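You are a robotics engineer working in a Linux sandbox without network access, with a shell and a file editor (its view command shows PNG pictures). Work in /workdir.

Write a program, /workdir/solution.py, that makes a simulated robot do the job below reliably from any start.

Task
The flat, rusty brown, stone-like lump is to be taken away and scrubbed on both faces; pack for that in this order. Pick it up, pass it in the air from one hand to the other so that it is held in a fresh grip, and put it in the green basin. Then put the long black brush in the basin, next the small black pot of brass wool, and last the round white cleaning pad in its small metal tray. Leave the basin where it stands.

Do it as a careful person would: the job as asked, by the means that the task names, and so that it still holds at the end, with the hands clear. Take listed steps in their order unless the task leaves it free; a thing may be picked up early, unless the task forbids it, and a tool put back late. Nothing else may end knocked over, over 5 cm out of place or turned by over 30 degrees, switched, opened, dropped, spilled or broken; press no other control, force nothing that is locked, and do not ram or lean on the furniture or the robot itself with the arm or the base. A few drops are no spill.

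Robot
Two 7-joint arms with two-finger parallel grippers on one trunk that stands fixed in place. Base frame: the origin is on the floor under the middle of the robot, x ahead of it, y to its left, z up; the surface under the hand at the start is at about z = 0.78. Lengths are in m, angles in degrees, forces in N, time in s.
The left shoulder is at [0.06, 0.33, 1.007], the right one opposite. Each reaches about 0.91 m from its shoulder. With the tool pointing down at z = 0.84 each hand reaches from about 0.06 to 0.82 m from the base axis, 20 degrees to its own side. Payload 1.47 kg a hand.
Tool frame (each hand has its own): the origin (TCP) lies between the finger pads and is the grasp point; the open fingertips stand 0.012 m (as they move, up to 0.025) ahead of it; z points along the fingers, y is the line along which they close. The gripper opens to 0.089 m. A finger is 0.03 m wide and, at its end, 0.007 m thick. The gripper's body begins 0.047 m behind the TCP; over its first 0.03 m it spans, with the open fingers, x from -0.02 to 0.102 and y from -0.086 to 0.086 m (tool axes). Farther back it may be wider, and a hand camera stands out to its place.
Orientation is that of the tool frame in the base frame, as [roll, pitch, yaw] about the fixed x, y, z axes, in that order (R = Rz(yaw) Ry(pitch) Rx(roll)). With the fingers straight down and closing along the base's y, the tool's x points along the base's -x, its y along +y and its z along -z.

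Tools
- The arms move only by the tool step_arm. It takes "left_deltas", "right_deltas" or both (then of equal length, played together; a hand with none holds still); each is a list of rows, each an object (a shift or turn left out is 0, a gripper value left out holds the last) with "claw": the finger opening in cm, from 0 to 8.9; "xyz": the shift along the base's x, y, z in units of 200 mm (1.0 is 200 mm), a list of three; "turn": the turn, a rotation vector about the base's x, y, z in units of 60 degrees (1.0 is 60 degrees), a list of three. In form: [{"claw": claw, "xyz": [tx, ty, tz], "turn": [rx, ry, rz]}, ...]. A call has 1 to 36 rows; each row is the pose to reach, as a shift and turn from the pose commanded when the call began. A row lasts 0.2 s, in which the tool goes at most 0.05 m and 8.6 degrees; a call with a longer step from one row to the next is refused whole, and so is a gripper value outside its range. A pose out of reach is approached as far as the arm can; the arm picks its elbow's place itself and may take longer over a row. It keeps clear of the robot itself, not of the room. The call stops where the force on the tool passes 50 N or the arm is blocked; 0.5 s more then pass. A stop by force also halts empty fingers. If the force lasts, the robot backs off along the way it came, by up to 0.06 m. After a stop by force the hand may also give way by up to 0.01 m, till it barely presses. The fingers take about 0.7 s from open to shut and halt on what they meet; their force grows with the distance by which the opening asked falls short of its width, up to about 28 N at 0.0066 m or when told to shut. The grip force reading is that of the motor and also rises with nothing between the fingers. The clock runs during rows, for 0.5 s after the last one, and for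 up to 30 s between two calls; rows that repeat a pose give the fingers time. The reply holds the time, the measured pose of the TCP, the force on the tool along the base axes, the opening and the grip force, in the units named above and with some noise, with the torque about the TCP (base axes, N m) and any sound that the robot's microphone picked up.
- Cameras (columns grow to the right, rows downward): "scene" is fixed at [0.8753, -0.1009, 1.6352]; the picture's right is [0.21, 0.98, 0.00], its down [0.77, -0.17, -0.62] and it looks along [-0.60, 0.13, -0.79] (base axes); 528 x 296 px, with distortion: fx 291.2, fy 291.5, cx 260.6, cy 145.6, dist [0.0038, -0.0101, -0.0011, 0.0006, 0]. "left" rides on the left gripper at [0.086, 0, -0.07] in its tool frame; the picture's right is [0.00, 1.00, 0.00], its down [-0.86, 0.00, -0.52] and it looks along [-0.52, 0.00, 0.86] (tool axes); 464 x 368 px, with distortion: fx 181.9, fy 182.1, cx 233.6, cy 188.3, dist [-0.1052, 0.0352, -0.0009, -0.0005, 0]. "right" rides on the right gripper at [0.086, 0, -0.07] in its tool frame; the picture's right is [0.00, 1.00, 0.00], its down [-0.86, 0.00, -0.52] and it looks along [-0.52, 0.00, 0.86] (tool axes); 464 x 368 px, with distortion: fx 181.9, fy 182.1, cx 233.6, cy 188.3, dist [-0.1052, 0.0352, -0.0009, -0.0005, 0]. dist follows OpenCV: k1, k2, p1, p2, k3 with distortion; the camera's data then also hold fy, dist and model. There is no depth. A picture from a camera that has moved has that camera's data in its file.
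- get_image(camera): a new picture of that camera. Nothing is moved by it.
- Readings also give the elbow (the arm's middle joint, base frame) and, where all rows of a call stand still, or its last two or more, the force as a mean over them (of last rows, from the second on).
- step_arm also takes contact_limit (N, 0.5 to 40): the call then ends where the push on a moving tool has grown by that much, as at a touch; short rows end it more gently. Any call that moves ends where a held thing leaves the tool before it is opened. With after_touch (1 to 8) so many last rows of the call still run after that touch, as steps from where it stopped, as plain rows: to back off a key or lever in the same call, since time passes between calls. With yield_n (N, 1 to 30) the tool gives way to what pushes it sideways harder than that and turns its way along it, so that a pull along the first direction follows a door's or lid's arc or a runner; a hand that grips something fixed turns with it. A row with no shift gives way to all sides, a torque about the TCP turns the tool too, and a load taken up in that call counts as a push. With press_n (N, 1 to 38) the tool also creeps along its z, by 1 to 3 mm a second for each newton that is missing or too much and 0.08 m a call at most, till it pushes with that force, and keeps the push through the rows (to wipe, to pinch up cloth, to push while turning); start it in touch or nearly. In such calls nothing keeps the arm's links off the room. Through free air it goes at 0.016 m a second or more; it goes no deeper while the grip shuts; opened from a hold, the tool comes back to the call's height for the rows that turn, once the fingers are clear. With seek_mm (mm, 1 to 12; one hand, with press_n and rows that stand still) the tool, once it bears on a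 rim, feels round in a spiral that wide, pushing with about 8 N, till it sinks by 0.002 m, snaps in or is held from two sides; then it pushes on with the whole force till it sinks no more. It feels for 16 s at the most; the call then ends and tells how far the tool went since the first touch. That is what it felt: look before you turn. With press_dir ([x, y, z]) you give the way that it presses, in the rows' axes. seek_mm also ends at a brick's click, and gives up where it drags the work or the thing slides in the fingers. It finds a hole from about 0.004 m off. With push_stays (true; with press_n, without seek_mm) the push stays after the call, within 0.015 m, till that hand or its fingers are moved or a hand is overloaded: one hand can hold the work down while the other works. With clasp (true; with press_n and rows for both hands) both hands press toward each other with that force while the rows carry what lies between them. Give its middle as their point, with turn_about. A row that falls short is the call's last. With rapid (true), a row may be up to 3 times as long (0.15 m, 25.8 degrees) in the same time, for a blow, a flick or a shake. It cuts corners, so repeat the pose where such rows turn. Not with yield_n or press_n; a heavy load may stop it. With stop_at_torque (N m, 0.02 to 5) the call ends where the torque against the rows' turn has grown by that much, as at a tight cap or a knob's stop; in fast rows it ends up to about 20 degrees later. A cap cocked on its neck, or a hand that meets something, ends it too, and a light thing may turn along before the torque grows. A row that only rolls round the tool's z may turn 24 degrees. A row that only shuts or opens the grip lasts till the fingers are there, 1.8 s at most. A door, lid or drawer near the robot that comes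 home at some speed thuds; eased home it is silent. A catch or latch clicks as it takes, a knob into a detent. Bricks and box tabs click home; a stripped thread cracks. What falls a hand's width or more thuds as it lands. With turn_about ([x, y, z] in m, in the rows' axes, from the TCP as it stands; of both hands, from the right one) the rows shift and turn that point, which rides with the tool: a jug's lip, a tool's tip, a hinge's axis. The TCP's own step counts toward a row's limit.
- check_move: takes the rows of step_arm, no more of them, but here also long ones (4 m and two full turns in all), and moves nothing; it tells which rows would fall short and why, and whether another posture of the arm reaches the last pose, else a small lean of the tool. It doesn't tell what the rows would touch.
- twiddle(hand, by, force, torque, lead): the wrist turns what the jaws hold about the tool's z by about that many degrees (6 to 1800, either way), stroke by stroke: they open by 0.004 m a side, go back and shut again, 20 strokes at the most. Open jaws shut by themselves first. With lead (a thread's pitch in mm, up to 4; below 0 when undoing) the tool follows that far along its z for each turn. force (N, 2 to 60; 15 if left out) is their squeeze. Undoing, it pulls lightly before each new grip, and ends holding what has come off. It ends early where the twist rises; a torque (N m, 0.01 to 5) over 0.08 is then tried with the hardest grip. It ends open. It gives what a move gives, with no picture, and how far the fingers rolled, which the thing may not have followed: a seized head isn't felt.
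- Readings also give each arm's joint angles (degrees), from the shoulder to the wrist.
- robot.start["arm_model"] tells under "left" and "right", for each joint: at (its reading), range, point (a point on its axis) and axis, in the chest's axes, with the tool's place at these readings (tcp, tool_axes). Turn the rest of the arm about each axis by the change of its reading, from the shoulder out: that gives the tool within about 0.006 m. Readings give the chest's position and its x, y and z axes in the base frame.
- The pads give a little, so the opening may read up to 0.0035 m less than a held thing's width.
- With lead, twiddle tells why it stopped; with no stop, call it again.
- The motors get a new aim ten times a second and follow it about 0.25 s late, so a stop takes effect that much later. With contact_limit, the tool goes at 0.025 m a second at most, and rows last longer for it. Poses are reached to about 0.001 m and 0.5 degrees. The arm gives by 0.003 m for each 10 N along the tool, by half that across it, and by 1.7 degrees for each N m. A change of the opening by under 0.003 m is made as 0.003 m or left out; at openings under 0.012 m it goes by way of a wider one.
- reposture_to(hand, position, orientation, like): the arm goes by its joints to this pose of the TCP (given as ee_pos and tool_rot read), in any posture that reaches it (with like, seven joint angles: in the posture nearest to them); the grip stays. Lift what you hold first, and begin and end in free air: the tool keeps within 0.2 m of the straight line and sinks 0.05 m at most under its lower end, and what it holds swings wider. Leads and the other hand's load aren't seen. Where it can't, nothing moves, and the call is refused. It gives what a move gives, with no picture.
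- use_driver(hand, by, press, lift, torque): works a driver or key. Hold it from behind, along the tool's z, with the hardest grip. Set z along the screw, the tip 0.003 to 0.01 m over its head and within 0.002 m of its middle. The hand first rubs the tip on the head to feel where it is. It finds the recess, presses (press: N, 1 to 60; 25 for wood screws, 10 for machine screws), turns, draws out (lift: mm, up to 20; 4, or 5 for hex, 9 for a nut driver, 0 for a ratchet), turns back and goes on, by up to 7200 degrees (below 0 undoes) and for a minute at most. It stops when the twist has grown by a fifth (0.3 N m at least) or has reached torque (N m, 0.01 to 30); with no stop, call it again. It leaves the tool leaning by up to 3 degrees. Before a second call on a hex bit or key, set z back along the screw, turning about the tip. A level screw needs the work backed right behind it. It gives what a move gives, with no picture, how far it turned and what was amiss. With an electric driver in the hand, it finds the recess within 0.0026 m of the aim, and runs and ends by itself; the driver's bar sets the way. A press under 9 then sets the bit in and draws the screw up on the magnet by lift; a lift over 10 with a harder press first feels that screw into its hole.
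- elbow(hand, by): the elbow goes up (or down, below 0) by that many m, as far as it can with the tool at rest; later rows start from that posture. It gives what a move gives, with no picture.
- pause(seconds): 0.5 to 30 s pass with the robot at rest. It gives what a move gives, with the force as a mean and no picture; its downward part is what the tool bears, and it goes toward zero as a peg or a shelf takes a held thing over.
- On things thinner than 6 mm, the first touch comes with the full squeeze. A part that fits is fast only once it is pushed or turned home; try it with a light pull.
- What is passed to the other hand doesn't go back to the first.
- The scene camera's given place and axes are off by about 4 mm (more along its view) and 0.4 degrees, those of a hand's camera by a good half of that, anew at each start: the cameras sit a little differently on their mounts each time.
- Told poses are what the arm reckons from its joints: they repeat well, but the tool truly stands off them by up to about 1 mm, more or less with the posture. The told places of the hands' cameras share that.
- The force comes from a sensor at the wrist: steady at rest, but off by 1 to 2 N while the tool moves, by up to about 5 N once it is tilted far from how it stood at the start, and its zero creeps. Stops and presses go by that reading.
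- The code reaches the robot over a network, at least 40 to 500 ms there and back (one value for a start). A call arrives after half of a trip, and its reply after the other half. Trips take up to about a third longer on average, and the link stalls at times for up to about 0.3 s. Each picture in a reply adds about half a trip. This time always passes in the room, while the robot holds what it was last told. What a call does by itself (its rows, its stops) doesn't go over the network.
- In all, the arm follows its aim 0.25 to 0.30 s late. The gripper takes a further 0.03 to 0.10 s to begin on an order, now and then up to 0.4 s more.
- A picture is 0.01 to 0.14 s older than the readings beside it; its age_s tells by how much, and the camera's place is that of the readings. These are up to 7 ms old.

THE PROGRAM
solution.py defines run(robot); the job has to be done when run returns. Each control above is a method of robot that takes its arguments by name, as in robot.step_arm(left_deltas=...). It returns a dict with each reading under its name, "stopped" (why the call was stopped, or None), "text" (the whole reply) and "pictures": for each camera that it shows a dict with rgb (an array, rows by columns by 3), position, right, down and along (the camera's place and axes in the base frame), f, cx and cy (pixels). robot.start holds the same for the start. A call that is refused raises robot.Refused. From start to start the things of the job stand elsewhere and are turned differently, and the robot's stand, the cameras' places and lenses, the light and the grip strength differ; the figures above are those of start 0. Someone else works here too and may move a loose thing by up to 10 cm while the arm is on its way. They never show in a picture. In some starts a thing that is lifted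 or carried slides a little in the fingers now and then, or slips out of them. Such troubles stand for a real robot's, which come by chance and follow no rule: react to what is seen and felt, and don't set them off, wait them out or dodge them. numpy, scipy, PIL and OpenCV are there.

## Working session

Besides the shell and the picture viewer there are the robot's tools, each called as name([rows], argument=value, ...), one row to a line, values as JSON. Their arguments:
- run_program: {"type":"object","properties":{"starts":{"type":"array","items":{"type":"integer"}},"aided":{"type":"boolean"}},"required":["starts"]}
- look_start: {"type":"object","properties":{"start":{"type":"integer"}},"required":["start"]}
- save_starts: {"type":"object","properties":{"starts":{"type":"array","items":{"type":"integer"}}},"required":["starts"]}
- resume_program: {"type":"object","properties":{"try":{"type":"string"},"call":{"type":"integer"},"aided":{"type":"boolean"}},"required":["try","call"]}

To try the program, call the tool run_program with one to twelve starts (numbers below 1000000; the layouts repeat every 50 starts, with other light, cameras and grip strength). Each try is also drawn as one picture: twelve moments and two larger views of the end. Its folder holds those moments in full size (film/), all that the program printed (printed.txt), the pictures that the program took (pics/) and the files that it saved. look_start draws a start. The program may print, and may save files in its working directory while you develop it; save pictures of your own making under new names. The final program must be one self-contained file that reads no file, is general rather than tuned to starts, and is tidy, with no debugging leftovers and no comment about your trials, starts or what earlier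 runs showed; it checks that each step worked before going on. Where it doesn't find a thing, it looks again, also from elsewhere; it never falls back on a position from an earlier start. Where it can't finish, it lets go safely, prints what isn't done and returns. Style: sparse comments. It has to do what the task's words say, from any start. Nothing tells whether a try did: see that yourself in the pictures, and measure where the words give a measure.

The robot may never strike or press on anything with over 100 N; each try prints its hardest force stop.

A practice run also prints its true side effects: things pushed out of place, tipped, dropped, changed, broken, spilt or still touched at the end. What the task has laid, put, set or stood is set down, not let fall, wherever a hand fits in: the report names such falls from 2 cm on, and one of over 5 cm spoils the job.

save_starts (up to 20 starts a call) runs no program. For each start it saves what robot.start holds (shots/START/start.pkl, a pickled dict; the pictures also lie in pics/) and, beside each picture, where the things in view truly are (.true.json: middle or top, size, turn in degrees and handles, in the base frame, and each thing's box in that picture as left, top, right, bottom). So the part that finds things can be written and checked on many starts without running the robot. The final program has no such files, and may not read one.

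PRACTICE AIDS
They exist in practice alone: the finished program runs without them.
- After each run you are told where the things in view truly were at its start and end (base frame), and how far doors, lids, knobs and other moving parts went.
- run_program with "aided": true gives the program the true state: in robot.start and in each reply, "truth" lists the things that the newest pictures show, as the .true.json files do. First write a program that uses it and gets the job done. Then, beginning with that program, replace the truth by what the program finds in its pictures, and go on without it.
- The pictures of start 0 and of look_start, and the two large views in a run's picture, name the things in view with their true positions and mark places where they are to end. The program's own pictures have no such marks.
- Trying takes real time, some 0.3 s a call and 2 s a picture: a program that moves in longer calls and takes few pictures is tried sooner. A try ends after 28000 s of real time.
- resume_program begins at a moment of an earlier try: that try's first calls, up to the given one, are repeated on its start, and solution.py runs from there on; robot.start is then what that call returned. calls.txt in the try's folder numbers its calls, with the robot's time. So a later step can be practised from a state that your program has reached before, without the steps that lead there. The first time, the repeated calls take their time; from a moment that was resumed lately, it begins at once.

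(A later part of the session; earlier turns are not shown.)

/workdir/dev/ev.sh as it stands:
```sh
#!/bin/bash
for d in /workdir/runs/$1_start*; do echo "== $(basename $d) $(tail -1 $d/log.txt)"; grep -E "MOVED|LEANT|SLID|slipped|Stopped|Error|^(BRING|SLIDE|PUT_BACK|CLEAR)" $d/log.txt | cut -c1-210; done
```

run_program(starts=[719,744,732,704,769,794,739,709], aided=true)

```text
start 719: the program ran to its end; ended at 415 s after 156 calls; force stops 0; side effects: none; picture: runs/067_start719/film.png
truly, at the start (base frame, m): rusty scrap iron lump middle [0.287, -0.169, 0.792], turned -171.0 degrees; basin top [0.39, 0.18, 0.784], turned 90.0 degrees; flux brush middle [0.67, 0.035, 0.789], turned 94.0 degrees; brass wool tip cleaner middle [0.621, 0.189, 0.795], turned -106.0 degrees; alcohol pad middle [0.913, 0.188, 0.787], turned 13.0 degrees; basin middle [0.39, 0.18, 0.833], turned 90.0 degrees; soldering station middle [0.594, 0.43, 0.83], turned 90.0 degrees; soldering iron middle [0.623, 0.28, 0.825], turned -180.0 degrees; soldering iron stand middle [0.63, 0.28, 0.807], turned 90.0 degrees; lid middle [0.57, -0.02, 0.798], turned 90.0 degrees; soldering station switch middle [0.661, 0.394, 0.814], turned to -12.0 degrees (shut -12.0, open 12.0); insulating tape middle [0.55, -0.115, 0.789], turned 90.0 degrees
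truly, at the end (base frame, m): rusty scrap iron lump middle [0.385, 0.13, 0.796], turned 155.0 degrees; basin top [0.39, 0.18, 0.784], turned 90.0 degrees; flux brush middle [0.338, 0.191, 0.793], turned 75.0 degrees; brass wool tip cleaner middle [0.396, 0.227, 0.799], turned -96.0 degrees; alcohol pad middle [0.458, 0.191, 0.791], turned 143.0 degrees; cross screwdriver middle [0.28, -0.4, 0.795], turned 90.0 degrees; soldering station middle [0.594, 0.43, 0.83], turned 90.0 degrees; soldering station plug middle [0.57, 0.703, 0.88], turned 0.0 degrees; basin middle [0.39, 0.18, 0.833], turned 90.0 degrees; soldering station cord middle [0.564, 0.61, 0.794]; anode cap middle [0.595, -0.395, 0.787], turned 90.0 degrees; tube screw middle [0.621, -0.632, 0.837], turned 99.0 degrees; degaussing lead middle [0.649, -0.506, 0.8]
truly, parts that move: soldering station switch turns from -12 (shut) to 12 (open) degrees: -12 at the start, -12 to -12 on the way, -12 at the end; temperature dial turns from 0 (shut) to 270 (open) degrees: 0 at the start, 0 to 0 on the way, 0 at the end; lighter lever slides from 0 (shut) to 3 (open) mm: -0 at the start, -0 to -0 on the way, -0 at the end
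the cleaning pad slipped from the left hand; fetching it again
All four things are in the basin.
cpu 17 s pics 32 calls 156

start 744: the program ran to its end; ended at 346 s after 132 calls; force stops 0; side effects: none; picture: runs/067_start744/film.png
truly, at the start (base frame, m): rusty scrap iron lump middle [0.425, -0.091, 0.792], turned 86.0 degrees; basin top [0.39, 0.13, 0.784], turned 90.0 degrees; flux brush middle [0.67, -0.015, 0.789], turned 94.0 degrees; brass wool tip cleaner middle [0.655, 0.139, 0.795], turned 23.0 degrees; alcohol pad middle [0.914, 0.135, 0.787], turned -3.0 degrees; basin middle [0.39, 0.13, 0.833], turned 90.0 degrees; lid middle [0.57, -0.07, 0.798], turned 90.0 degrees; insulating tape middle [0.55, -0.165, 0.789], turned 90.0 degrees; rosin tin middle [0.57, -0.07, 0.79], turned 90.0 degrees
truly, at the end (base frame, m): rusty scrap iron lump middle [0.391, 0.076, 0.796], turned 26.0 degrees; basin top [0.39, 0.13, 0.784], turned 90.0 degrees; flux brush middle [0.339, 0.139, 0.793], turned 79.0 degrees; brass wool tip cleaner middle [0.388, 0.177, 0.799], turned 51.0 degrees; alcohol pad middle [0.461, 0.145, 0.791], turned -101.0 degrees; cross screwdriver middle [0.28, -0.45, 0.795], turned 90.0 degrees; soldering station plug middle [0.57, 0.653, 0.88], turned 0.0 degrees; soldering station middle [0.594, 0.38, 0.83], turned 90.0 degrees; soldering station cord middle [0.564, 0.56, 0.794]; basin middle [0.39, 0.13, 0.833], turned 90.0 degrees; tube neck board middle [0.585, -0.281, 0.789], turned 90.0 degrees
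truly, parts that move: temperature dial turns from 0 (shut) to 270 (open) degrees: 0 at the start, 0 to 0 on the way, 0 at the end; soldering station switch turns from -12 (shut) to 12 (open) degrees: -12 at the start, -12 to -12 on the way, -12 at the end; lighter lever slides from 0 (shut) to 3 (open) mm: -0 at the start, -0 to -0 on the way, -0 at the end
All four things are in the basin.
cpu 15 s pics 28 calls 132

start 732: the program ran to its end; ended at 355 s after 144 calls; force stops 0; side effects: none; picture: runs/067_start732/film.png
truly, at the start (base frame, m): rusty scrap iron lump middle [0.348, -0.112, 0.792], turned -93.0 degrees; basin top [0.39, 0.18, 0.784], turned 90.0 degrees; flux brush middle [0.67, 0.035, 0.789], turned 94.0 degrees; brass wool tip cleaner middle [0.651, 0.182, 0.795], turned -44.0 degrees; alcohol pad middle [0.908, 0.274, 0.787], turned 90.0 degrees; basin middle [0.39, 0.18, 0.833], turned 90.0 degrees; insulating tape middle [0.55, -0.115, 0.789], turned 90.0 degrees; lid middle [0.57, -0.02, 0.798], turned 90.0 degrees; rosin tin middle [0.57, -0.02, 0.79], turned 90.0 degrees; tube neck board middle [0.585, -0.231, 0.789], turned 90.0 degrees
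truly, at the end (base frame, m): rusty scrap iron lump middle [0.395, 0.134, 0.796], turned -142.0 degrees; basin top [0.39, 0.18, 0.784], turned 90.0 degrees; flux brush middle [0.348, 0.184, 0.793], turned 75.0 degrees; brass wool tip cleaner middle [0.406, 0.224, 0.799], turned -38.0 degrees; alcohol pad middle [0.321, 0.204, 0.794], turned -10.0 degrees; cross screwdriver middle [0.28, -0.4, 0.795], turned 90.0 degrees; soldering station middle [0.594, 0.43, 0.83], turned 90.0 degrees; soldering station plug middle [0.57, 0.703, 0.88], turned 0.0 degrees; basin middle [0.39, 0.18, 0.833], turned 90.0 degrees; soldering station cord middle [0.564, 0.61, 0.794]; anode cap middle [0.595, -0.395, 0.787], turned 90.0 degrees; degaussing lead middle [0.649, -0.506, 0.8]
truly, parts that move: soldering station switch turns from -12 (shut) to 12 (open) degrees: -12 at the start, -12 to -12 on the way, -12 at the end; temperature dial turns from 0 (shut) to 270 (open) degrees: 0 at the start, 0 to 0 on the way, 0 at the end; lighter lever slides from 0 (shut) to 3 (open) mm: -0 at the start, -0 to -0 on the way, -0 at the end; bench power supply switch turns from -12 (shut) to 12 (open) degrees: -12 at the start, -12 to -12 on the way, -12 at the end; fume fan switch turns from -12 (shut) to 12 (open) degrees: -12 at the start, -12 to -12 on the way, -12 at the end
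All four things are in the basin.
cpu 17 s pics 32 calls 144

start 704: the program ran to its end; ended at 353 s after 138 calls; force stops 0; side effects: none; picture: runs/067_start704/film.png
truly, at the start (base frame, m): rusty scrap iron lump middle [0.367, -0.123, 0.792], turned -6.0 degrees; basin top [0.34, 0.13, 0.784], turned 90.0 degrees; flux brush middle [0.836, 0.128, 0.789], turned 64.0 degrees; brass wool tip cleaner middle [0.54, 0.13, 0.795], turned 90.0 degrees; alcohol pad middle [0.66, 0.107, 0.787], turned -145.0 degrees; basin middle [0.34, 0.13, 0.833], turned 90.0 degrees; lid middle [0.52, -0.07, 0.798], turned 90.0 degrees; rosin tin middle [0.52, -0.07, 0.79], turned 90.0 degrees; insulating tape middle [0.5, -0.165, 0.789], turned 90.0 degrees; solder reel middle [0.566, 0.028, 0.794], turned 70.0 degrees
truly, at the end (base frame, m): rusty scrap iron lump middle [0.344, 0.082, 0.796], turned -141.0 degrees; basin top [0.34, 0.13, 0.784], turned 90.0 degrees; flux brush middle [0.288, 0.136, 0.793], turned 84.0 degrees; brass wool tip cleaner middle [0.339, 0.179, 0.799], turned 75.0 degrees; alcohol pad middle [0.412, 0.143, 0.791], turned 69.0 degrees; cross screwdriver middle [0.23, -0.45, 0.795], turned 90.0 degrees; soldering station plug middle [0.52, 0.653, 0.88], turned 0.0 degrees; soldering station middle [0.544, 0.38, 0.83], turned 90.0 degrees; soldering station cord middle [0.514, 0.56, 0.794]; anode cap middle [0.545, -0.445, 0.787], turned 90.0 degrees; degaussing lead middle [0.599, -0.556, 0.8]; temperature dial middle [0.618, 0.398, 0.813], turned to 0.0 degrees (shut 0.0, open 270.0); tube neck board middle [0.535, -0.281, 0.789], turned 90.0 degrees; soldering station switch middle [0.611, 0.344, 0.814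], turned to -12.0 degrees (shut -12.0, open 12.0); basin middle [0.34, 0.13, 0.833], turned 90.0 degrees
truly, parts that move: temperature dial turns from 0 (shut) to 270 (open) degrees: 0 at the start, 0 to 0 on the way, 0 at the end; soldering station switch turns from -12 (shut) to 12 (open) degrees: -12 at the start, -12 to -12 on the way, -12 at the end; lighter lever slides from 0 (shut) to 3 (open) mm: -0 at the start, -0 to -0 on the way, -0 at the end
All four things are in the basin.
cpu 16 s pics 29 calls 138

start 769: the program ran to its end; ended at 349 s after 136 calls; force stops 0; side effects: none; picture: runs/067_start769/film.png
truly, at the start (base frame, m): rusty scrap iron lump middle [0.287, -0.169, 0.792], turned -171.0 degrees; basin top [0.39, 0.18, 0.784], turned 90.0 degrees; flux brush middle [0.67, 0.035, 0.789], turned 94.0 degrees; brass wool tip cleaner middle [0.621, 0.189, 0.795], turned -106.0 degrees; alcohol pad middle [0.913, 0.188, 0.787], turned 13.0 degrees; basin middle [0.39, 0.18, 0.833], turned 90.0 degrees; insulating tape middle [0.55, -0.115, 0.789], turned 90.0 degrees; lid middle [0.57, -0.02, 0.798], turned 90.0 degrees; soldering station middle [0.594, 0.43, 0.83], turned 90.0 degrees; soldering iron middle [0.623, 0.28, 0.825], turned -180.0 degrees; rosin tin middle [0.57, -0.02, 0.79], turned 90.0 degrees; tube neck board middle [0.585, -0.231, 0.789], turned 90.0 degrees; soldering iron stand middle [0.63, 0.28, 0.807], turned 90.0 degrees; soldering station switch middle [0.661, 0.394, 0.814], turned to -12.0 degrees (shut -12.0, open 12.0); cross screwdriver middle [0.28, -0.4, 0.795], turned 90.0 degrees; solder reel middle [0.616, 0.077, 0.794], turned 70.0 degrees
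truly, at the end (base frame, m): rusty scrap iron lump middle [0.388, 0.133, 0.796], turned -27.0 degrees; basin top [0.39, 0.18, 0.784], turned 90.0 degrees; flux brush middle [0.334, 0.195, 0.793], turned 75.0 degrees; brass wool tip cleaner middle [0.393, 0.23, 0.799], turned 160.0 degrees; alcohol pad middle [0.462, 0.186, 0.791], turned 111.0 degrees; cross screwdriver middle [0.28, -0.4, 0.795], turned 90.0 degrees; soldering station middle [0.594, 0.43, 0.83], turned 90.0 degrees; soldering station plug middle [0.57, 0.703, 0.88], turned 0.0 degrees; basin middle [0.39, 0.18, 0.833], turned 90.0 degrees; soldering station cord middle [0.564, 0.61, 0.794]; anode cap middle [0.595, -0.395, 0.787], turned 90.0 degrees; degaussing lead middle [0.649, -0.506, 0.8]
truly, parts that move: soldering station switch turns from -12 (shut) to 12 (open) degrees: -12 at the start, -12 to -12 on the way, -12 at the end; temperature dial turns from 0 (shut) to 270 (open) degrees: 0 at the start, 0 to 0 on the way, 0 at the end; lighter lever slides from 0 (shut) to 3 (open) mm: -0 at the start, -0 to -0 on the way, -0 at the end
All four things are in the basin.
cpu 15 s pics 28 calls 136

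start 794: the program ran to its end; ended at 367 s after 158 calls; force stops 0; side effects: none; picture: runs/067_start794/film.png
truly, at the start (base frame, m): rusty scrap iron lump middle [0.425, -0.091, 0.792], turned 86.0 degrees; basin top [0.39, 0.13, 0.784], turned 90.0 degrees; flux brush middle [0.67, -0.015, 0.789], turned 94.0 degrees; brass wool tip cleaner middle [0.655, 0.139, 0.795], turned 23.0 degrees; alcohol pad middle [0.914, 0.135, 0.787], turned -3.0 degrees; lid middle [0.57, -0.07, 0.798], turned 90.0 degrees; basin middle [0.39, 0.13, 0.833], turned 90.0 degrees; insulating tape middle [0.55, -0.165, 0.789], turned 90.0 degrees; rosin tin middle [0.57, -0.07, 0.79], turned 90.0 degrees; solder reel middle [0.616, 0.027, 0.794], turned 70.0 degrees; tube neck board middle [0.585, -0.281, 0.789], turned 90.0 degrees
truly, at the end (base frame, m): rusty scrap iron lump middle [0.39, 0.078, 0.796], turned 32.0 degrees; basin top [0.39, 0.13, 0.784], turned 90.0 degrees; flux brush middle [0.34, 0.139, 0.793], turned 78.0 degrees; brass wool tip cleaner middle [0.392, 0.178, 0.799], turned 51.0 degrees; alcohol pad middle [0.457, 0.146, 0.791], turned -103.0 degrees; cross screwdriver middle [0.28, -0.45, 0.795], turned 90.0 degrees; soldering station plug middle [0.57, 0.653, 0.88], turned 0.0 degrees; soldering station middle [0.594, 0.38, 0.83], turned 90.0 degrees; soldering station cord middle [0.564, 0.56, 0.794]; anode cap middle [0.595, -0.445, 0.787], turned 90.0 degrees; basin middle [0.39, 0.13, 0.833], turned 90.0 degrees; tube neck board middle [0.585, -0.281, 0.789], turned 90.0 degrees
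truly, parts that move: soldering station switch turns from -12 (shut) to 12 (open) degrees: -12 at the start, -12 to -12 on the way, -12 at the end; temperature dial turns from 0 (shut) to 270 (open) degrees: 0 at the start, 0 to 0 on the way, 0 at the end; lighter lever slides from 0 (shut) to 3 (open) mm: -0 at the start, -0 to -0 on the way, -0 at the end
the cleaning pad slipped from the left hand; fetching it again
All four things are in the basin.
cpu 18 s pics 34 calls 158

start 739: the program ran to its end; ended at 265 s after 119 calls; force stops 0; side effects: none; picture: runs/067_start739/film.png
truly, at the start (base frame, m): rusty scrap iron lump middle [0.289, -0.135, 0.792], turned -87.0 degrees; basin top [0.34, 0.13, 0.784], turned 90.0 degrees; flux brush middle [0.62, -0.015, 0.789], turned 94.0 degrees; brass wool tip cleaner middle [0.62, 0.128, 0.795], turned -74.0 degrees; alcohol pad middle [0.86, 0.178, 0.787], turned 147.0 degrees; basin middle [0.34, 0.13, 0.833], turned 90.0 degrees; soldering station middle [0.544, 0.38, 0.83], turned 90.0 degrees; soldering iron middle [0.573, 0.23, 0.825], turned -180.0 degrees; lid middle [0.52, -0.07, 0.798], turned 90.0 degrees; soldering iron stand middle [0.58, 0.23, 0.807], turned 90.0 degrees; soldering station switch middle [0.611, 0.344, 0.814], turned to -12.0 degrees (shut -12.0, open 12.0); insulating tape middle [0.5, -0.165, 0.789], turned 90.0 degrees; rosin tin middle [0.52, -0.07, 0.79], turned 90.0 degrees; temperature dial middle [0.619, 0.398, 0.813], turned to 0.0 degrees (shut 0.0, open 270.0); solder reel middle [0.566, 0.027, 0.794], turned 70.0 degrees; tube neck board middle [0.535, -0.281, 0.789], turned 90.0 degrees
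truly, at the end (base frame, m): rusty scrap iron lump middle [0.343, 0.08, 0.796], turned -141.0 degrees; basin top [0.34, 0.13, 0.784], turned 90.0 degrees; flux brush middle [0.288, 0.132, 0.793], turned 84.0 degrees; brass wool tip cleaner middle [0.337, 0.176, 0.799], turned -59.0 degrees; alcohol pad middle [0.407, 0.139, 0.791], turned 150.0 degrees; cross screwdriver middle [0.23, -0.45, 0.795], turned 90.0 degrees; soldering station plug middle [0.52, 0.653, 0.88], turned 0.0 degrees; soldering station middle [0.544, 0.38, 0.83], turned 90.0 degrees; soldering station cord middle [0.514, 0.56, 0.794]; anode cap middle [0.545, -0.445, 0.787], turned 90.0 degrees; temperature dial middle [0.619, 0.398, 0.813], turned to 0.0 degrees (shut 0.0, open 270.0); tube neck board middle [0.535, -0.281, 0.789], turned 90.0 degrees; soldering station switch middle [0.611, 0.344, 0.814], turned to -12.0 degrees (shut -12.0, open 12.0); basin middle [0.34, 0.13, 0.833], turned 90.0 degrees
truly, parts that move: soldering station switch turns from -12 (shut) to 12 (open) degrees: -12 at the start, -12 to -12 on the way, -12 at the end; temperature dial turns from 0 (shut) to 270 (open) degrees: 0 at the start, 0 to 0 on the way, 0 at the end; lighter lever slides from 0 (shut) to 3 (open) mm: -0 at the start, -0 to -0 on the way, -0 at the end
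All four things are in the basin.
cpu 15 s pics 27 calls 119

start 709: the program ran to its end; ended at 280 s after 113 calls; force stops 0; side effects: none; picture: runs/067_start709/film.png
truly, at the start (base frame, m): rusty scrap iron lump middle [0.245, -0.182, 0.792], turned -9.0 degrees; basin top [0.34, 0.08, 0.784], turned 90.0 degrees; flux brush middle [0.629, -0.038, 0.789], turned 91.0 degrees; brass wool tip cleaner middle [0.643, 0.089, 0.795], turned 179.0 degrees; alcohol pad middle [0.831, 0.081, 0.787], turned 19.0 degrees; lid middle [0.52, -0.12, 0.798], turned 90.0 degrees; insulating tape middle [0.5, -0.215, 0.789], turned 90.0 degrees; rosin tin middle [0.52, -0.12, 0.79], turned 90.0 degrees; basin middle [0.34, 0.08, 0.833], turned 90.0 degrees; solder reel middle [0.566, -0.022, 0.794], turned 70.0 degrees; tube neck board middle [0.535, -0.331, 0.789], turned 90.0 degrees; soldering station middle [0.544, 0.33, 0.83], turned 90.0 degrees; soldering iron middle [0.573, 0.18, 0.825], turned -180.0 degrees
truly, at the end (base frame, m): rusty scrap iron lump middle [0.341, 0.03, 0.796], turned 158.0 degrees; basin top [0.34, 0.08, 0.784], turned 90.0 degrees; flux brush middle [0.293, 0.085, 0.793], turned 78.0 degrees; brass wool tip cleaner middle [0.35, 0.128, 0.799], turned 176.0 degrees; alcohol pad middle [0.407, 0.091, 0.791], turned 37.0 degrees; soldering station plug middle [0.52, 0.603, 0.88], turned 0.0 degrees; cross screwdriver middle [0.23, -0.5, 0.795], turned 90.0 degrees; soldering station cord middle [0.514, 0.51, 0.794]; soldering station middle [0.544, 0.33, 0.83], turned 90.0 degrees; anode cap middle [0.545, -0.495, 0.787], turned 90.0 degrees; tube neck board middle [0.535, -0.331, 0.789], turned 90.0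 degrees; temperature dial middle [0.618, 0.348, 0.813], turned to 0.0 degrees (shut 0.0, open 270.0); bench power supply plug middle [0.68, 0.603, 0.88], turned 0.0 degrees; insulating tape middle [0.5, -0.215, 0.789], turned 90.0 degrees; soldering station switch middle [0.611, 0.294, 0.814], turned to -12.0 degrees (shut -12.0, open 12.0)
truly, parts that move: temperature dial turns from 0 (shut) to 270 (open) degrees: 0 at the start, 0 to 0 on the way, 0 at the end; soldering station switch turns from -12 (shut) to 12 (open) degrees: -12 at the start, -12 to -12 on the way, -12 at the end; lighter lever slides from 0 (shut) to 3 (open) mm: -0 at the start, -0 to -0 on the way, -0 at the end
All four things are in the basin.
cpu 13 s pics 24 calls 113
```

```bash
cd /workdir/dev; ./ev.sh 067 | grep -v "battery\|SLID\|neck board wire" | cut -c1-170; python t_arm.py 067 | awk 'NR<=12 || NR>22'; grep -h -A3 "^BRING" ../runs/067*/log.txt | grep place
```

```text
== 067_start704 cpu 16 s pics 29 calls 138
BRING_NEARER black brush
== 067_start709 cpu 13 s pics 24 calls 113
== 067_start719 cpu 17 s pics 32 calls 156
BRING_NEARER cleaning pad
the cleaning pad slipped from the left hand; fetching it again
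== 067_start732 cpu 17 s pics 32 calls 144
  MOVED call 51 flux brush [0.67, 0.035, 0.789] -> [0.691, 0.055, 0.789] d 0.029 yaw 94.0 -> 91.0 tilt 0
BRING_NEARER cleaning pad
== 067_start739 cpu 15 s pics 27 calls 119
  MOVED call 11 rusty scrap iron lump [0.289, -0.135, 0.792] -> [0.232, -0.155, 0.792] d 0.060 yaw -87.0 -> -94.0 tilt 0
== 067_start744 cpu 15 s pics 28 calls 132
BRING_NEARER cleaning pad
== 067_start769 cpu 15 s pics 28 calls 136
BRING_NEARER cleaning pad
== 067_start794 cpu 18 s pics 34 calls 158
  MOVED call 52 flux brush [0.67, -0.015, 0.789] -> [0.68, 0.013, 0.789] d 0.030 yaw 94.0 -> 91.0 tilt 0
the cleaning pad slipped from the left hand; fetching it again
BRING_NEARER cleaning pad
0.079 0.109 0.067 0.036 067_start794 109 l [0.908, 0.137, 0.806] [47.0, -17.0, -20.0]
0.084 0.117 0.068 0.036 067_start744 98 l [0.907, 0.134, 0.806] [47.0, -17.0, -20.0]
0.093 0.137 0.08 0.033 067_start769 99 l [0.909, 0.189, 0.807] [42.0, -15.0, -20.0]
0.105 0.138 0.095 0.032 067_start719 102 l [0.909, 0.188, 0.807] [42.0, -15.0, -20.0]
0.106 0.147 0.107 0.032 067_start732 107 l [0.906, 0.275, 0.807] [40.0, 0.0, 0.0]
0.126 0.41 0.133 0.062 067_start709 108 l [0.406, 0.092, 0.799] [25.0, -1.0, -2.0]
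0.127 0.429 0.129 0.046 067_start739 114 l [0.407, 0.14, 0.799] [25.0, -3.0, -6.0]
0.145 0.347 0.111 0.044 067_start794 131 l [0.414, -0.219, 0.794] [48.0, -15.0, -17.0]
0.145 0.431 0.092 0.067 067_start732 38 l [0.395, 0.129, 0.809] [0.0, -48.0, 0.0]
0.147 0.348 0.114 0.043 067_start744 105 l [0.413, -0.218, 0.794] [48.0, -14.0, -17.0]
0.149 0.44 0.082 0.082 067_start709 40 l [0.341, 0.026, 0.81] [0.0, -48.0, 0.0]
0.15 0.436 0.097 0.066 067_start769 40 l [0.389, 0.13, 0.811] [0.0, -48.0, 0.0]
elbow
0.079 0.109 0.067 0.036 067_start794 109 l [0.908, 0.137, 0.806] [47.0, -17.0, -20.0]
0.08 0.114 0.067 0.037 067_start794 124 l [0.907, 0.137, 0.806] [47.0, -17.0, -20.0]
0.084 0.117 0.068 0.036 067_start744 98 l [0.907, 0.134, 0.806] [47.0, -17.0, -20.0]
0.103 0.134 0.092 0.039 067_start794 123 l [0.907, 0.137, 0.836] [47.0, -17.0, -20.0]
  place [0.405, -0.284, 0.807] [13.0, 54.0, 77.0] rel [0.08, -0.35] room 0.022
  place [0.424, -0.218, 0.807] [-41.0, -18.0, -157.0] rel [0.032, -0.398] room 0.082
  place [0.423, -0.218, 0.807] [-37.0, -16.0, -157.0] rel [0.028, -0.4] room 0.081
  place [0.413, -0.218, 0.806] [48.0, -14.0, -17.0] rel [0.03, -0.35] room 0.065
  place [0.424, -0.218, 0.807] [-41.0, -18.0, -157.0] rel [0.03, -0.4] room 0.075
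  place [0.414, -0.219, 0.806] [48.0, -15.0, -17.0] rel [0.03, -0.35] room 0.058
```

```bash
cd /workdir/dev; ls; wc -l p?_*.py; cat build.py
```

```text
bak1
bak10
bak11
bak12
bak2
bak3
bak4
bak5
bak6
bak7
bak8
bak9
base0.py
basins.pkl
brushc.pkl
brushviews.pkl
build.py
common.py
cyc.py
data.py
diag1.py
diag2.py
diag3.py
diag4.py
ed.py
ev.sh
exp1.py
fell.py
final_v1.py
final_v2.py
final_v3.py
fl.sh
forced.py
forced_full.py
forced_stuck.py
grip.py
inlog.py
kin.py
multi.py
o1.txt
o2.txt
old_core.py
old_p4.py
p1_core.py
p2_vision.py
p3_motion.py
p4_job.py
prog.py
proof.py
reachmap.py
rec.py
seg.sh
t1.py
t10.py
t11.py
t12.py
t13.py
t14.py
t15.py
t16.py
t17.py
t18.py
t19.py
t2.py
t20.py
t21.py
t22.py
t23.py
t24.py
t3.py
t4.py
t5.py
t6.py
t7.py
t8.py
t9.py
t_arm.py
t_cal.py
t_layout.py
t_shape.py
v1.py
v2.py
wrap.py
x_drop.py
x_fall.py
x_flat.py
x_head.py
x_slant.py
  333 p1_core.py
  480 p2_vision.py
  235 p3_motion.py
  563 p4_job.py
 1611 total
import sys
s=''.join(open(f'/workdir/dev/{p}.py').read() for p in ('p1_core','p2_vision','p3_motion','p4_job'))
open('/workdir/dev/prog.py','w').write(s)
if 'final' not in sys.argv: s+=open('/workdir/dev/wrap.py').read()+f'_USE_TRUTH = {sys.argv[1:]}\n'
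open('/workdir/solution.py','w').write(s)
```

```bash
cd /workdir/dev; cat p1_core.py p3_motion.py
```

```text
"""Pack the lump (passed from hand to hand), the brush, the wool pot and the pad into the basin."""
from contextlib import suppress
from copy import copy
from dataclasses import dataclass
from itertools import chain

import cv2
import numpy as np
from scipy import ndimage, optimize
from scipy.spatial.transform import Rotation

TABLE, BENCH_EDGE = 0.78, 0.17
FLOOR = TABLE + 0.004
WALL = FLOOR + np.array([0, 0.012, 0.026, 0.097]), np.array([0.107, 0.115, 0.123, 0.143])
OUTSIDE = TABLE + np.array([0, 0.03, 0.07, 0.085]), np.array([0.115, 0.128, 0.14, 0.158])
RIM_RADIUS, RIM_TOP = 0.158, TABLE + 0.107
SAFE_HEIGHT = TABLE + 0.155
OPEN, RELEASE = 0.089, 0.008
PASSING = -90.0
CAMERA, WRIST = np.array([0.086, 0.0, -0.07]), 0.247
UP = np.array([0.0, 0.0, 1.0])
ENTRY = 0.04 * UP


# ---------------------------------------------------------------- geometry

def heading(degrees):
    a = np.radians(degrees)
    return np.array([np.cos(a), np.sin(a)])


def bearing(vector):
    return np.degrees(np.arctan2(vector[1], vector[0]))


def wrap(degrees):
    return (degrees + 180) % 360 - 180


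def spin(degrees):
    c, s = heading(degrees)
    return np.array([[c, -s], [s, c]])


def about(axis, degrees):
    x, y, z = axis
    cross = np.array([[0, -z, y], [z, 0, -x], [-y, x, 0]])
    c, s = heading(degrees)
    return np.eye(3) + s * cross + (1 - c) * cross @ cross


def at_height(xy, z):
    xy = np.asarray(xy, float)
    return np.concatenate([xy, np.full(xy.shape[:-1] + (1,), z)], axis=-1)


def make_pose(point, yaw=0.0, lean=(0.0, 0.0)):
    """A pose is x, y, z, the way that the fingers lean from straight down (degrees along x and y), and a yaw."""
    return np.array([*point, *lean, yaw], float)


def axes_of(pose):
    c, s = heading(pose[5])
    upright = np.array([[c, s, 0], [s, -c, 0], [0, 0, -1]])
    tilt = np.hypot(pose[3], pose[4])
    return about([pose[4] / tilt, -pose[3] / tilt, 0], tilt) @ upright if tilt > 1e-9 else upright


def pose_of(point, axes, near_yaw=0.0):
    lean = heading(bearing(axes[:, 2])) * np.degrees(np.arccos(np.clip(-axes[2, 2], -1, 1)))
    untilted = axes_of(make_pose(point, 0, lean)) @ np.diag([1, -1, -1])
    yaw = bearing(untilted.T @ axes[:, 0])
    return make_pose(point, near_yaw + wrap(yaw - near_yaw), lean)


def shifted(pose, by):
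    return np.r_[pose[:3] + by, pose[3:]]


def raised(pose, z):
    return np.r_[pose[:2], z, pose[3:]]


def backed(pose, distance):
    return shifted(pose, -distance * axes_of(pose)[:, 2])


def tip_reach(opening):
    """How far the fingertips stand ahead of the TCP; the fingers swing on links."""
    swing = 0.795 * opening / OPEN - 0.155
    return 0.012 + 0.0547 * (np.sqrt(1 - swing ** 2) - 0.768)


def box(xs, ys, zs):
    return np.stack(np.meshgrid(xs, ys, zs, indexing="ij"), -1).reshape(-1, 3)


def circle(radius, count=24):
    return radius * heading(np.arange(count) * 360 / count).T


def prism(outline, bottom, top):
    return np.vstack([at_height(outline, bottom), at_height(outline, top)])


def both_sides(points):
    return np.vstack([points, points * [1, -1, 1]])


def tip_points(opening):
    half, tip = opening / 2, tip_reach(opening)
    pads = box(np.linspace(-0.015, 0.015, 7), half + np.array([0, 0.004, 0.008]), [tip])
    return both_sides(np.vstack([pads, box([-0.005, 0, 0.005], [half + 0.0135], [tip - 0.008])]))


def finger_points(opening):
    half, tip = opening / 2, tip_reach(opening)
    shanks = box(np.linspace(-0.015, 0.015, 4), half + np.array([0.006, 0.014]), [tip - 0.012, tip - 0.035])
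    return np.vstack([tip_points(opening), both_sides(shanks)])


def body_points(opening):
    half, tip = opening / 2, tip_reach(opening)
    return np.vstack([
        both_sides(np.vstack([box([-0.01, 0.01], [half + 0.03], [tip - 0.058]),
                              box([-0.01, 0.01], [0.056 + 0.7 * half], [-0.04 - 0.6 * half])])),
        box([-0.022, 0.022], np.linspace(-0.054, 0.054, 5), [-0.047]),
        box([-0.03, 0.03], np.linspace(-0.054, 0.054, 5), [-0.09]),
        box([-0.037, 0.037], np.linspace(-0.048, 0.048, 5), [-0.14]),
        box([-0.042, -0.058], [-0.02, 0, 0.02], [-0.08, -0.095, -0.11, -0.124]),
        box([0.072, 0.087, 0.104], [-0.016, 0.016], [-0.066, -0.085, -0.1]),
        *[at_height(circle(radius, 12), -back) for back, radius in ((0.17, 0.044), (0.21, 0.046), (0.25, 0.05))]])


def gripper_points(opening):
    return np.vstack([finger_points(opening), body_points(opening)])


def placed(points, pose):
    return points @ axes_of(pose).T + pose[:3]


def in_tool(points, pose):
    return (points - pose[:3]) @ axes_of(pose)


def rim_of(basin):
    return at_height(basin + circle(RIM_RADIUS), RIM_TOP)


def level_at(xy, basin):
    return FLOOR if basin is not None and np.linalg.norm(xy - basin) < WALL[1][2] else TABLE


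def basin_gap(points, basin, inside):
    """How far each point keeps from the basin, for a hand that is inside or outside of it."""
    r, z = np.linalg.norm(points[..., :2] - basin, axis=-1), points[..., 2]
    return np.maximum(0.9 * (np.interp(z, *WALL) - r if inside else r - np.interp(z, *OUTSIDE)), z - RIM_TOP)


def way_out(shape, pose, basin):
    """The shift that takes a shape out from under the basin's rim, which overhangs the bench."""
    if level_at(pose[:2], basin) == FLOOR:
        return np.zeros(3)
    points, outward = placed(shape, pose), bearing(pose[:2] - basin)
    along, across = ((points[points[:, 2] < RIM_TOP, :2] - basin) @ spin(outward)).T
    overlap = np.sqrt(np.maximum((RIM_RADIUS + 0.005) ** 2 - across ** 2, 0)) - along
    return np.r_[overlap.max(initial=0) * heading(outward), 0]


# ---------------------------------------------------------------- pictures

class View:
    """A picture with its camera. Colours are kept as log brightness, redness and blueness against the bench's."""

    def __init__(self, picture, offset=(0, 0, 0), tint=None, hidden=(), basin=None):
        self.position = np.asarray(picture["position"]) + offset
        self.axes = np.array([picture["right"], picture["down"], picture["along"]], float)
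        self.focal = np.array([picture["f"], picture.get("fy", picture["f"])])
        self.centre = np.array([picture["cx"], picture["cy"]])
        self.lens = np.asarray(picture.get("dist", np.zeros(5)), float)
        self.rgb = np.asarray(picture["rgb"], np.float32)
        self.clear = np.ones(self.rgb.shape[:2], np.float32)
        for part in hidden:
            self.clear[self.cover(part)] = 0
        self.tint = self.bench_tint() if tint is None else tint
        self.basin, self.in_basin = basin, np.zeros(self.clear.shape, bool)
        if basin is not None:
            self.in_basin = self.cover(np.vstack([rim_of(basin), at_height(basin + circle(WALL[1][0]), TABLE)]))

    def without(self, bodies):
        """This view, with what these convex bodies cover left out."""
        view = copy(self)
        for body in bodies:
            view.clear = view.clear * ~self.cover(body)
        return view

    def toward(self, xy):
        """This view, with what the basin hides left out unless the place is in it."""
        return self.without([rim_of(self.basin)] if self.basin is not None and self.level(xy) == TABLE else [])

    def level(self, xy):
        return level_at(xy, self.basin)

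    def project(self, points):
        local = (np.asarray(points) - self.position) @ self.axes.T
        depth = np.maximum(local[..., 2], 1e-3)
        x, y = local[..., 0] / depth, local[..., 1] / depth
        k1, k2, p1, p2, k3 = self.lens
        r2 = np.minimum(x * x + y * y, 4)
        gain = 1 + r2 * (k1 + r2 * (k2 + r2 * k3))
        bent = np.stack([x * gain + 2 * p1 * x * y + p2 * (r2 + 2 * x * x),
                         y * gain + p1 * (r2 + 2 * y * y) + 2 * p2 * x * y], -1)
        return np.clip(bent * self.focal + self.centre, -3000, 3000)

    def sample(self, image, points):
        pixels = self.project(points).astype(np.float32)
        shape = pixels.shape[:-1]
        pixels = pixels.reshape(shape[0], -1, 2)
        values = cv2.remap(image, pixels, None, cv2.INTER_LINEAR)
        return values.reshape(shape + image.shape[2:])

    def tones(self, rgb):
        red, green, blue = np.moveaxis(np.log(rgb + 12), -1, 0)
        return green, red - green - self.tint[0], blue - green - self.tint[1]

    def smooth_tones(self):
        return self.tones(cv2.GaussianBlur(self.rgb, (0, 0), 0.8))

    def colours(self, points):
        """Brightness, redness, blueness, and whether the point is in sight."""
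        return *self.tones(self.sample(self.rgb, points)), self.sample(self.clear, points) > 0.99

    def visible_colours(self, points):
        *tones, seen = self.colours(points)
        return [np.ma.array(tone, mask=~seen) for tone in tones]

    def cover(self, points):
        """The pixels that a convex body covers."""
        hull = cv2.convexHull(self.project(points).round().astype(np.int32))
        return cv2.fillConvexPoly(np.zeros(self.rgb.shape[:2], np.uint8), hull, 1) > 0

    def bench_tint(self):
        self.tint = np.zeros(2)
        bright, red, blue, seen = self.colours(at_height(Grid([0.55, 0.0], 0.4, 0.005).xy, TABLE))
        pairs = np.stack([red, blue], -1)[seen & (bright > 4.3) & (bright < 5.45)]
        tint = np.array([0.0, -0.16])
        for radius in (0.2, 0.12, 0.08, 0.05, 0.05):
            close = pairs[np.linalg.norm(pairs - tint, axis=1) < radius]
            if len(close) > 50:
                tint = np.median(close, axis=0)
        return tint


class Grid:
    """A square of cells on a level plane; rows run along x, columns along y."""

    def __init__(self, centre, half, cell):
        self.cell = cell
        steps = np.arange(-round(half / cell), round(half / cell) + 1) * cell
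        self.xy = np.asarray(centre)[:2] + np.stack(np.meshgrid(steps, steps, indexing="ij"), -1)

    def radii(self, reach):
        return np.linalg.norm(Grid([0, 0], reach, self.cell).xy, axis=-1)

    def mean(self, image, outer, inner=-1.0):
        """Mean of the image over a disc or ring round each cell."""
        r = self.radii(outer + self.cell)
        kernel = np.clip(np.minimum(outer - r, r - inner) / self.cell + 0.5, 0, 1).astype(np.float32)
        return cv2.filter2D(image.astype(np.float32), -1, kernel / kernel.sum())

    def read(self, image, xy):
        index = np.moveaxis((np.asarray(xy) - self.xy[0, 0]) / self.cell, -1, 0)
        return ndimage.map_coordinates(image, index, order=1, mode="nearest")

    def peaks(self, score, apart, least, most=5):
        score, found = score.copy(), []
        while len(found) < most and score.max() > least:
            index = np.unravel_index(score.argmax(), score.shape)
            found.append((float(score[index]), index))
            score[np.linalg.norm(self.xy - self.xy[index], axis=-1) < apart] = least
        return found


def ramp(value, zero, one):
    return np.clip((value - zero) / (one - zero), 0, 1)


def finger_hulls(pose, opening, margin):
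    half, tip, side = opening / 2, tip_reach(opening), 0.015 + margin
    finger = box([-side, side], [half - margin, half + 0.008 + margin], [tip + margin])
    finger = np.vstack([finger, box([-side, side], [half - margin, half + 0.014 + margin], [tip - 0.04])])
    return [placed(part, pose) for part in (finger, finger * [1, -1, 1])]


def arm_hulls(pose):
    """Bodies that enclose the gripper and the wrist."""
    return [placed(gripper_points(OPEN) * 1.1, pose), placed(prism(circle(0.08), -0.4, -0.2), pose)]


def own_hand(pose, opening):
    """The parts of the gripper that cover its own camera's picture."""
    half, tip = opening / 2, tip_reach(opening)
    link = np.vstack([box([-0.019, 0.019], [half + 0.002, half + 0.022], [tip - 0.032]),
                      box([-0.019, 0.019], [0.0, 0.06 + 0.7 * half], [-0.05, -0.07])])
    palm = box([-0.03, 0.03], np.linspace(-0.06, 0.06, 5), [-0.044, -0.08])
    return finger_hulls(pose, opening, 0.002) + [placed(part, pose) for part in (link, link * [1, -1, 1], palm)]


class Mount:
    """Learns where a hand's camera truly sits, in the tool frame, from the edges of the empty fingers."""

    OFFSETS = box(*[np.linspace(-0.0064, 0.0064, 17)] * 3)
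    BLUR_BIAS = np.array([0.00085, 0.0, -0.0006])

    def __init__(self):
        self.fit = -200 * np.sum(self.OFFSETS ** 2, axis=1)

    def learn(self, view, pose, opening):
        inner, tip, side = opening / 2 + 0.0008, tip_reach(opening), 0.015
        along, across = tip - np.linspace(0.004, 0.032, 10), np.linspace(-0.011, 0.011, 10)
        edges = [(box(across, [inner], [tip]), [0, -1, 0]), (box([-side], [inner], along), [0, -1, 0]),
                 (box([side], inner + np.linspace(0.001, 0.004, 5), [tip]), [0, 0, 1])]
        points = both_sides(np.vstack([edge for edge, _ in edges])) - self.OFFSETS[:, None]
        outward = both_sides(np.vstack([np.tile(way, (len(edge), 1)) for edge, way in edges])) * 0.0008
        grey = cv2.GaussianBlur(view.rgb.mean(axis=2), (0, 0), 0.7)
        far_in, near_in, near_out, far_out = (view.sample(grey, placed(points + k * outward, pose))
                                              for k in (-4, -1, 1, 4))
        self.fit += np.mean((near_out - near_in) / (np.abs(far_out - far_in) + 30), axis=1)

    def offset(self):
        weights = np.exp((self.fit - self.fit.max()) / (0.03 * np.ptp(self.fit)))
        return weights @ self.OFFSETS / weights.sum() - self.BLUR_BIAS


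# ---------------------------------------------------------------- moving

class Failure(Exception):
    """A step that could not be done."""


class Stuck(Failure):
    """The arm did not get through a move."""


class Dropped(Failure):
    """The held thing has left the fingers."""

    def __init__(self, message, where):
        super().__init__(message)
        self.where = where


@dataclass
class Load:
    """What a hand holds: its body in the tool frame, where it lay, and a pose that would set it down again."""
    thing: Thing
    width: float
    body: np.ndarray
    find: Find
    level: float
    pose: np.ndarray
    aside: np.ndarray = None
    by_faces: bool = False
    swing: float = 0.0

    @property
    def lean(self):
        return round(self.pose[3:5] @ heading(self.pose[5]))

    def way_down(self, pose):
        """Poses that lead to this one, round the far end of the load if that has swung down."""
        way = heading(pose[5])
        length = ((placed(self.body, pose) - pose[:3])[:, :2] @ way).max()
        arc = [heading(swing) for swing in np.arange(self.swing, 10, -15)]
        return [shifted(pose, [*(length * (1 - c) * way), length * s + 0.004]) for c, s in arc] + [pose]


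def eased(count):
    """Shares of the way for rows that start and stop softly, none longer than 1 / count."""
    rows = np.arange(1, int(np.ceil(count)) + 4)
    steps = np.minimum(np.minimum(rows / 2, (rows[::-1] - 0.5) / 2.5), 1)
    return np.r_[np.cumsum(steps) / steps.sum(), 1]


class Hand:
    FOLDED, STRETCHED = 0.13, 0.641  # short of straight, where the elbow would sag toward the basin

    def __init__(self, job, side):
        self.job, self.side = job, side
        self.outward = 1 if side == "left" else -1
        self.shoulder = np.array([0.06, 0.33 * self.outward, 1.007])
        self.yaw = 0.0
        self.load = None
        first = View(job.reading["pictures"][side], hidden=own_hand(self.pose, self.width))
        self.tint = first.tint
        self.mount = Mount()
        self.mount.learn(first, self.pose, self.width)

    @property
    def pose(self):
        reading = self.job.reading
        axes = Rotation.from_euler("xyz", reading[self.side + "_tool_rot"], degrees=True).as_matrix()
        return pose_of(reading[self.side + "_ee_pos"], axes, self.yaw)

    @property
    def width(self):
        return self.job.reading[self.side + "_gripper_width"]

    def facing(self, xy):
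        return bearing(xy[:2] - self.shoulder[:2])

    def wrist(self, pose):
        """Where the wrist joint stands; it is set off from the tool's axis toward the shoulder."""
        along = axes_of(pose)[:, 2]
        inward = np.cross(along, np.cross(self.shoulder - pose[:3], along))
        return pose[:3] - WRIST * along + 0.076 * inward / np.linalg.norm(inward)

    def stretch(self, pose):
        return np.linalg.norm(self.wrist(pose) - self.shoulder)

    def forearm_room(self, pose):
        """How far the forearm, which rises from the wrist toward the elbow, keeps from the basin's rim."""
        wrist = self.wrist(pose)
        forearm = wrist + np.outer(np.linspace(0, 0.25, 8), [*heading(self.facing(wrist) + 180), 0.3])
        return np.linalg.norm(forearm[:, None] - rim_of(self.job.basin), axis=-1).min() - 0.06

    def reaches(self, pose):
        return self.FOLDED <= self.stretch(pose) <= self.STRETCHED

    def within_reach(self, pose):
        outward = np.r_[heading(self.facing(pose)), 0] * (0.005 if self.stretch(pose) < self.FOLDED else -0.005)
        nearby = (shifted(pose, k * outward) for k in range(60))
        return next((option for option in nearby if self.reaches(option)), pose)

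    def rows(self, poses):
        start = self.pose
        turns = Rotation.from_matrix([axes_of(pose) @ axes_of(start).T for pose in poses]).as_rotvec(degrees=True)
        return [{"xyz": ((pose[:3] - start[:3]) / 0.2).tolist(), "turn": (turn / 60).tolist()}
                for pose, turn in zip(poses, turns)]

    def step(self, rows, **options):
        self.job.reading = self.job.robot.step_arm(**{self.side + "_deltas": rows}, **options)
        return self.job.reading["stopped"]

    def glide(self, goal, touch):
        change = goal - self.pose
        way = np.linalg.norm(change[:3])
        stride, swing = (0.025, 5.0) if self.load else (0.04, 6.0)
        if touch:
            stride, swing = 0.003 if way < 0.06 else 0.005, 2.0
        count = max(way / stride, (np.hypot(change[3], change[4]) + abs(change[5])) / swing)
        parts = max(1, int(np.ceil(count / 28)))
        for left in range(parts, 0, -1):
            start = self.pose
            poses = start + np.outer(eased(count / parts), (goal - start) / left)
            stopped = self.step(self.rows(poses), **({"contact_limit": touch} if touch else {}))
            self.yaw = start[5] + (poses[-1][5] - start[5]) / (2 if stopped else 1)
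            self.check_load()
            if stopped:
                return stopped
        return None

    def move(self, goal, touch=None):
        """Goes straight to a pose. Returns whether it got there without meeting anything."""
        for elbow in (0.05, -0.05, -0.05, 0.1, 0.05):
            stopped = self.glide(goal, touch) or ""
            if "near the robot" in stopped:
                with suppress(self.job.robot.Refused):
                    self.job.reading = self.job.robot.elbow(hand=self.side, by=elbow)
            elif "left the tool" not in stopped:
                return not stopped
        return False

    def go(self, goal):
        """A move through free air."""
        if not self.move(goal) or np.linalg.norm(self.pose[:3] - goal[:3]) > 0.02:
            raise Stuck(f"the {self.side} hand could not get to {np.round(goal[:3], 2).tolist()}")

    def safe_height(self):
        return SAFE_HEIGHT + (self.load.thing.headroom if self.load else 0)

    def way_out(self, pose, opening):
        shape = gripper_points(opening)
        return way_out(np.vstack([shape, self.load.body]) if self.load else shape, pose, self.job.basin)

    def rise(self):
        """Goes up clear of the things around, then on to above the basin's rim."""
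        start = self.pose
        if start[2] < RIM_TOP:
            out = self.way_out(start, self.width)
            if out.any() or start[2] < TABLE + 0.05 and not self.reaches(raised(start, self.safe_height())):
                self.go(shifted(start, out + ENTRY))
        if self.pose[2] < self.safe_height() - 0.005:
            self.go(self.within_reach(raised(self.pose, self.safe_height())))

    def travel(self, goal):
        self.rise()
        self.go(self.within_reach(goal))

    def check_load(self):
        if self.load and self.job.reading[self.side + "_gripper_force"] < 8:
            self.squeeze()
        if self.load and self.width < 0.4 * self.load.width:
            name, self.load = self.load.thing.name, None
            raise Dropped(f"the {name} slipped from the {self.side} hand", self.pose[:2])

    def open_to(self, opening):
        self.load = None
        if abs(self.width - opening) > 0.0015:
            self.step([{"claw": round(100 * min(opening, OPEN), 2)}])

    def squeeze(self):
        self.step([{"claw": 0}])
        self.step([{}])
        return self.width

    def let_go(self):
        if self.load.by_faces:
            self.slip_out()
            self.go(backed(self.pose, 0.03))
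        else:
            self.open_to(self.width + RELEASE)

    def slip_out(self):
        """Opens the leaning jaws while the lower fingertip glides back along the floor from under the load."""
        start, axes = self.pose, axes_of(self.pose)
        lower = -np.sign(axes[2, 1])
        openings = np.linspace(self.width, 0.08, 18)
        tips = np.array([axes @ [0, lower * opening / 2, tip_reach(opening)] for opening in openings])
        back = np.r_[-0.06 * heading(bearing(start[3:5])), 0]
        path = np.outer(np.linspace(0, 1, len(openings)) ** 1.3, back) - (tips - tips[0])
        rows = self.rows([shifted(start, shift) for shift in path])
        self.load = None
        self.step([{**row, "claw": round(100 * opening, 2)} for row, opening in zip(rows[1:], openings[1:])])

    def look(self, hidden=(), basin=None):
        picture = self.job.robot.get_image(camera=self.side)["pictures"][self.side]
        if not self.load:
            self.mount.learn(View(picture, tint=self.tint), self.pose, self.width)
        hidden = [*own_hand(self.pose, self.width), *hidden]
        return View(picture, axes_of(self.pose) @ self.mount.offset(), self.tint, hidden, basin)

    def look_down(self):
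        return self.look(basin=self.job.basin)

    def beyond_load(self, view):
        return view.without([placed(self.load.body * 1.25, self.pose)] if self.load else [])

    def park(self):
        point = np.array([0.32, 0.47 * self.outward, 1.1])
        if np.linalg.norm(self.pose[:3] - point) > 0.02:
            self.travel(make_pose(point, self.facing(point)))

    def unfold(self):
        """Takes a posture with the elbow up and every joint near the middle of its range."""
        for point in ([0.32, 0.47, 1.1], [0.4, 0.28, 1.1], [0.45, 0.4, 1.15]):
            point = np.array(point) * [1, self.outward, 1]
            yaw = self.facing(point)
            try:
                self.job.reading = self.job.robot.reposture_to(
                    hand=self.side, position=point.tolist(), orientation=[180.0, 0.0, float(yaw)],
                    like=[float(-self.outward * yaw), -30.0, 0.0, 125.0, 0.0, 85.0, 0.0])
            except self.job.robot.Refused:
                continue
            self.yaw = yaw
            return
        raise Failure(f"the {self.side} arm could not take its working posture")
```

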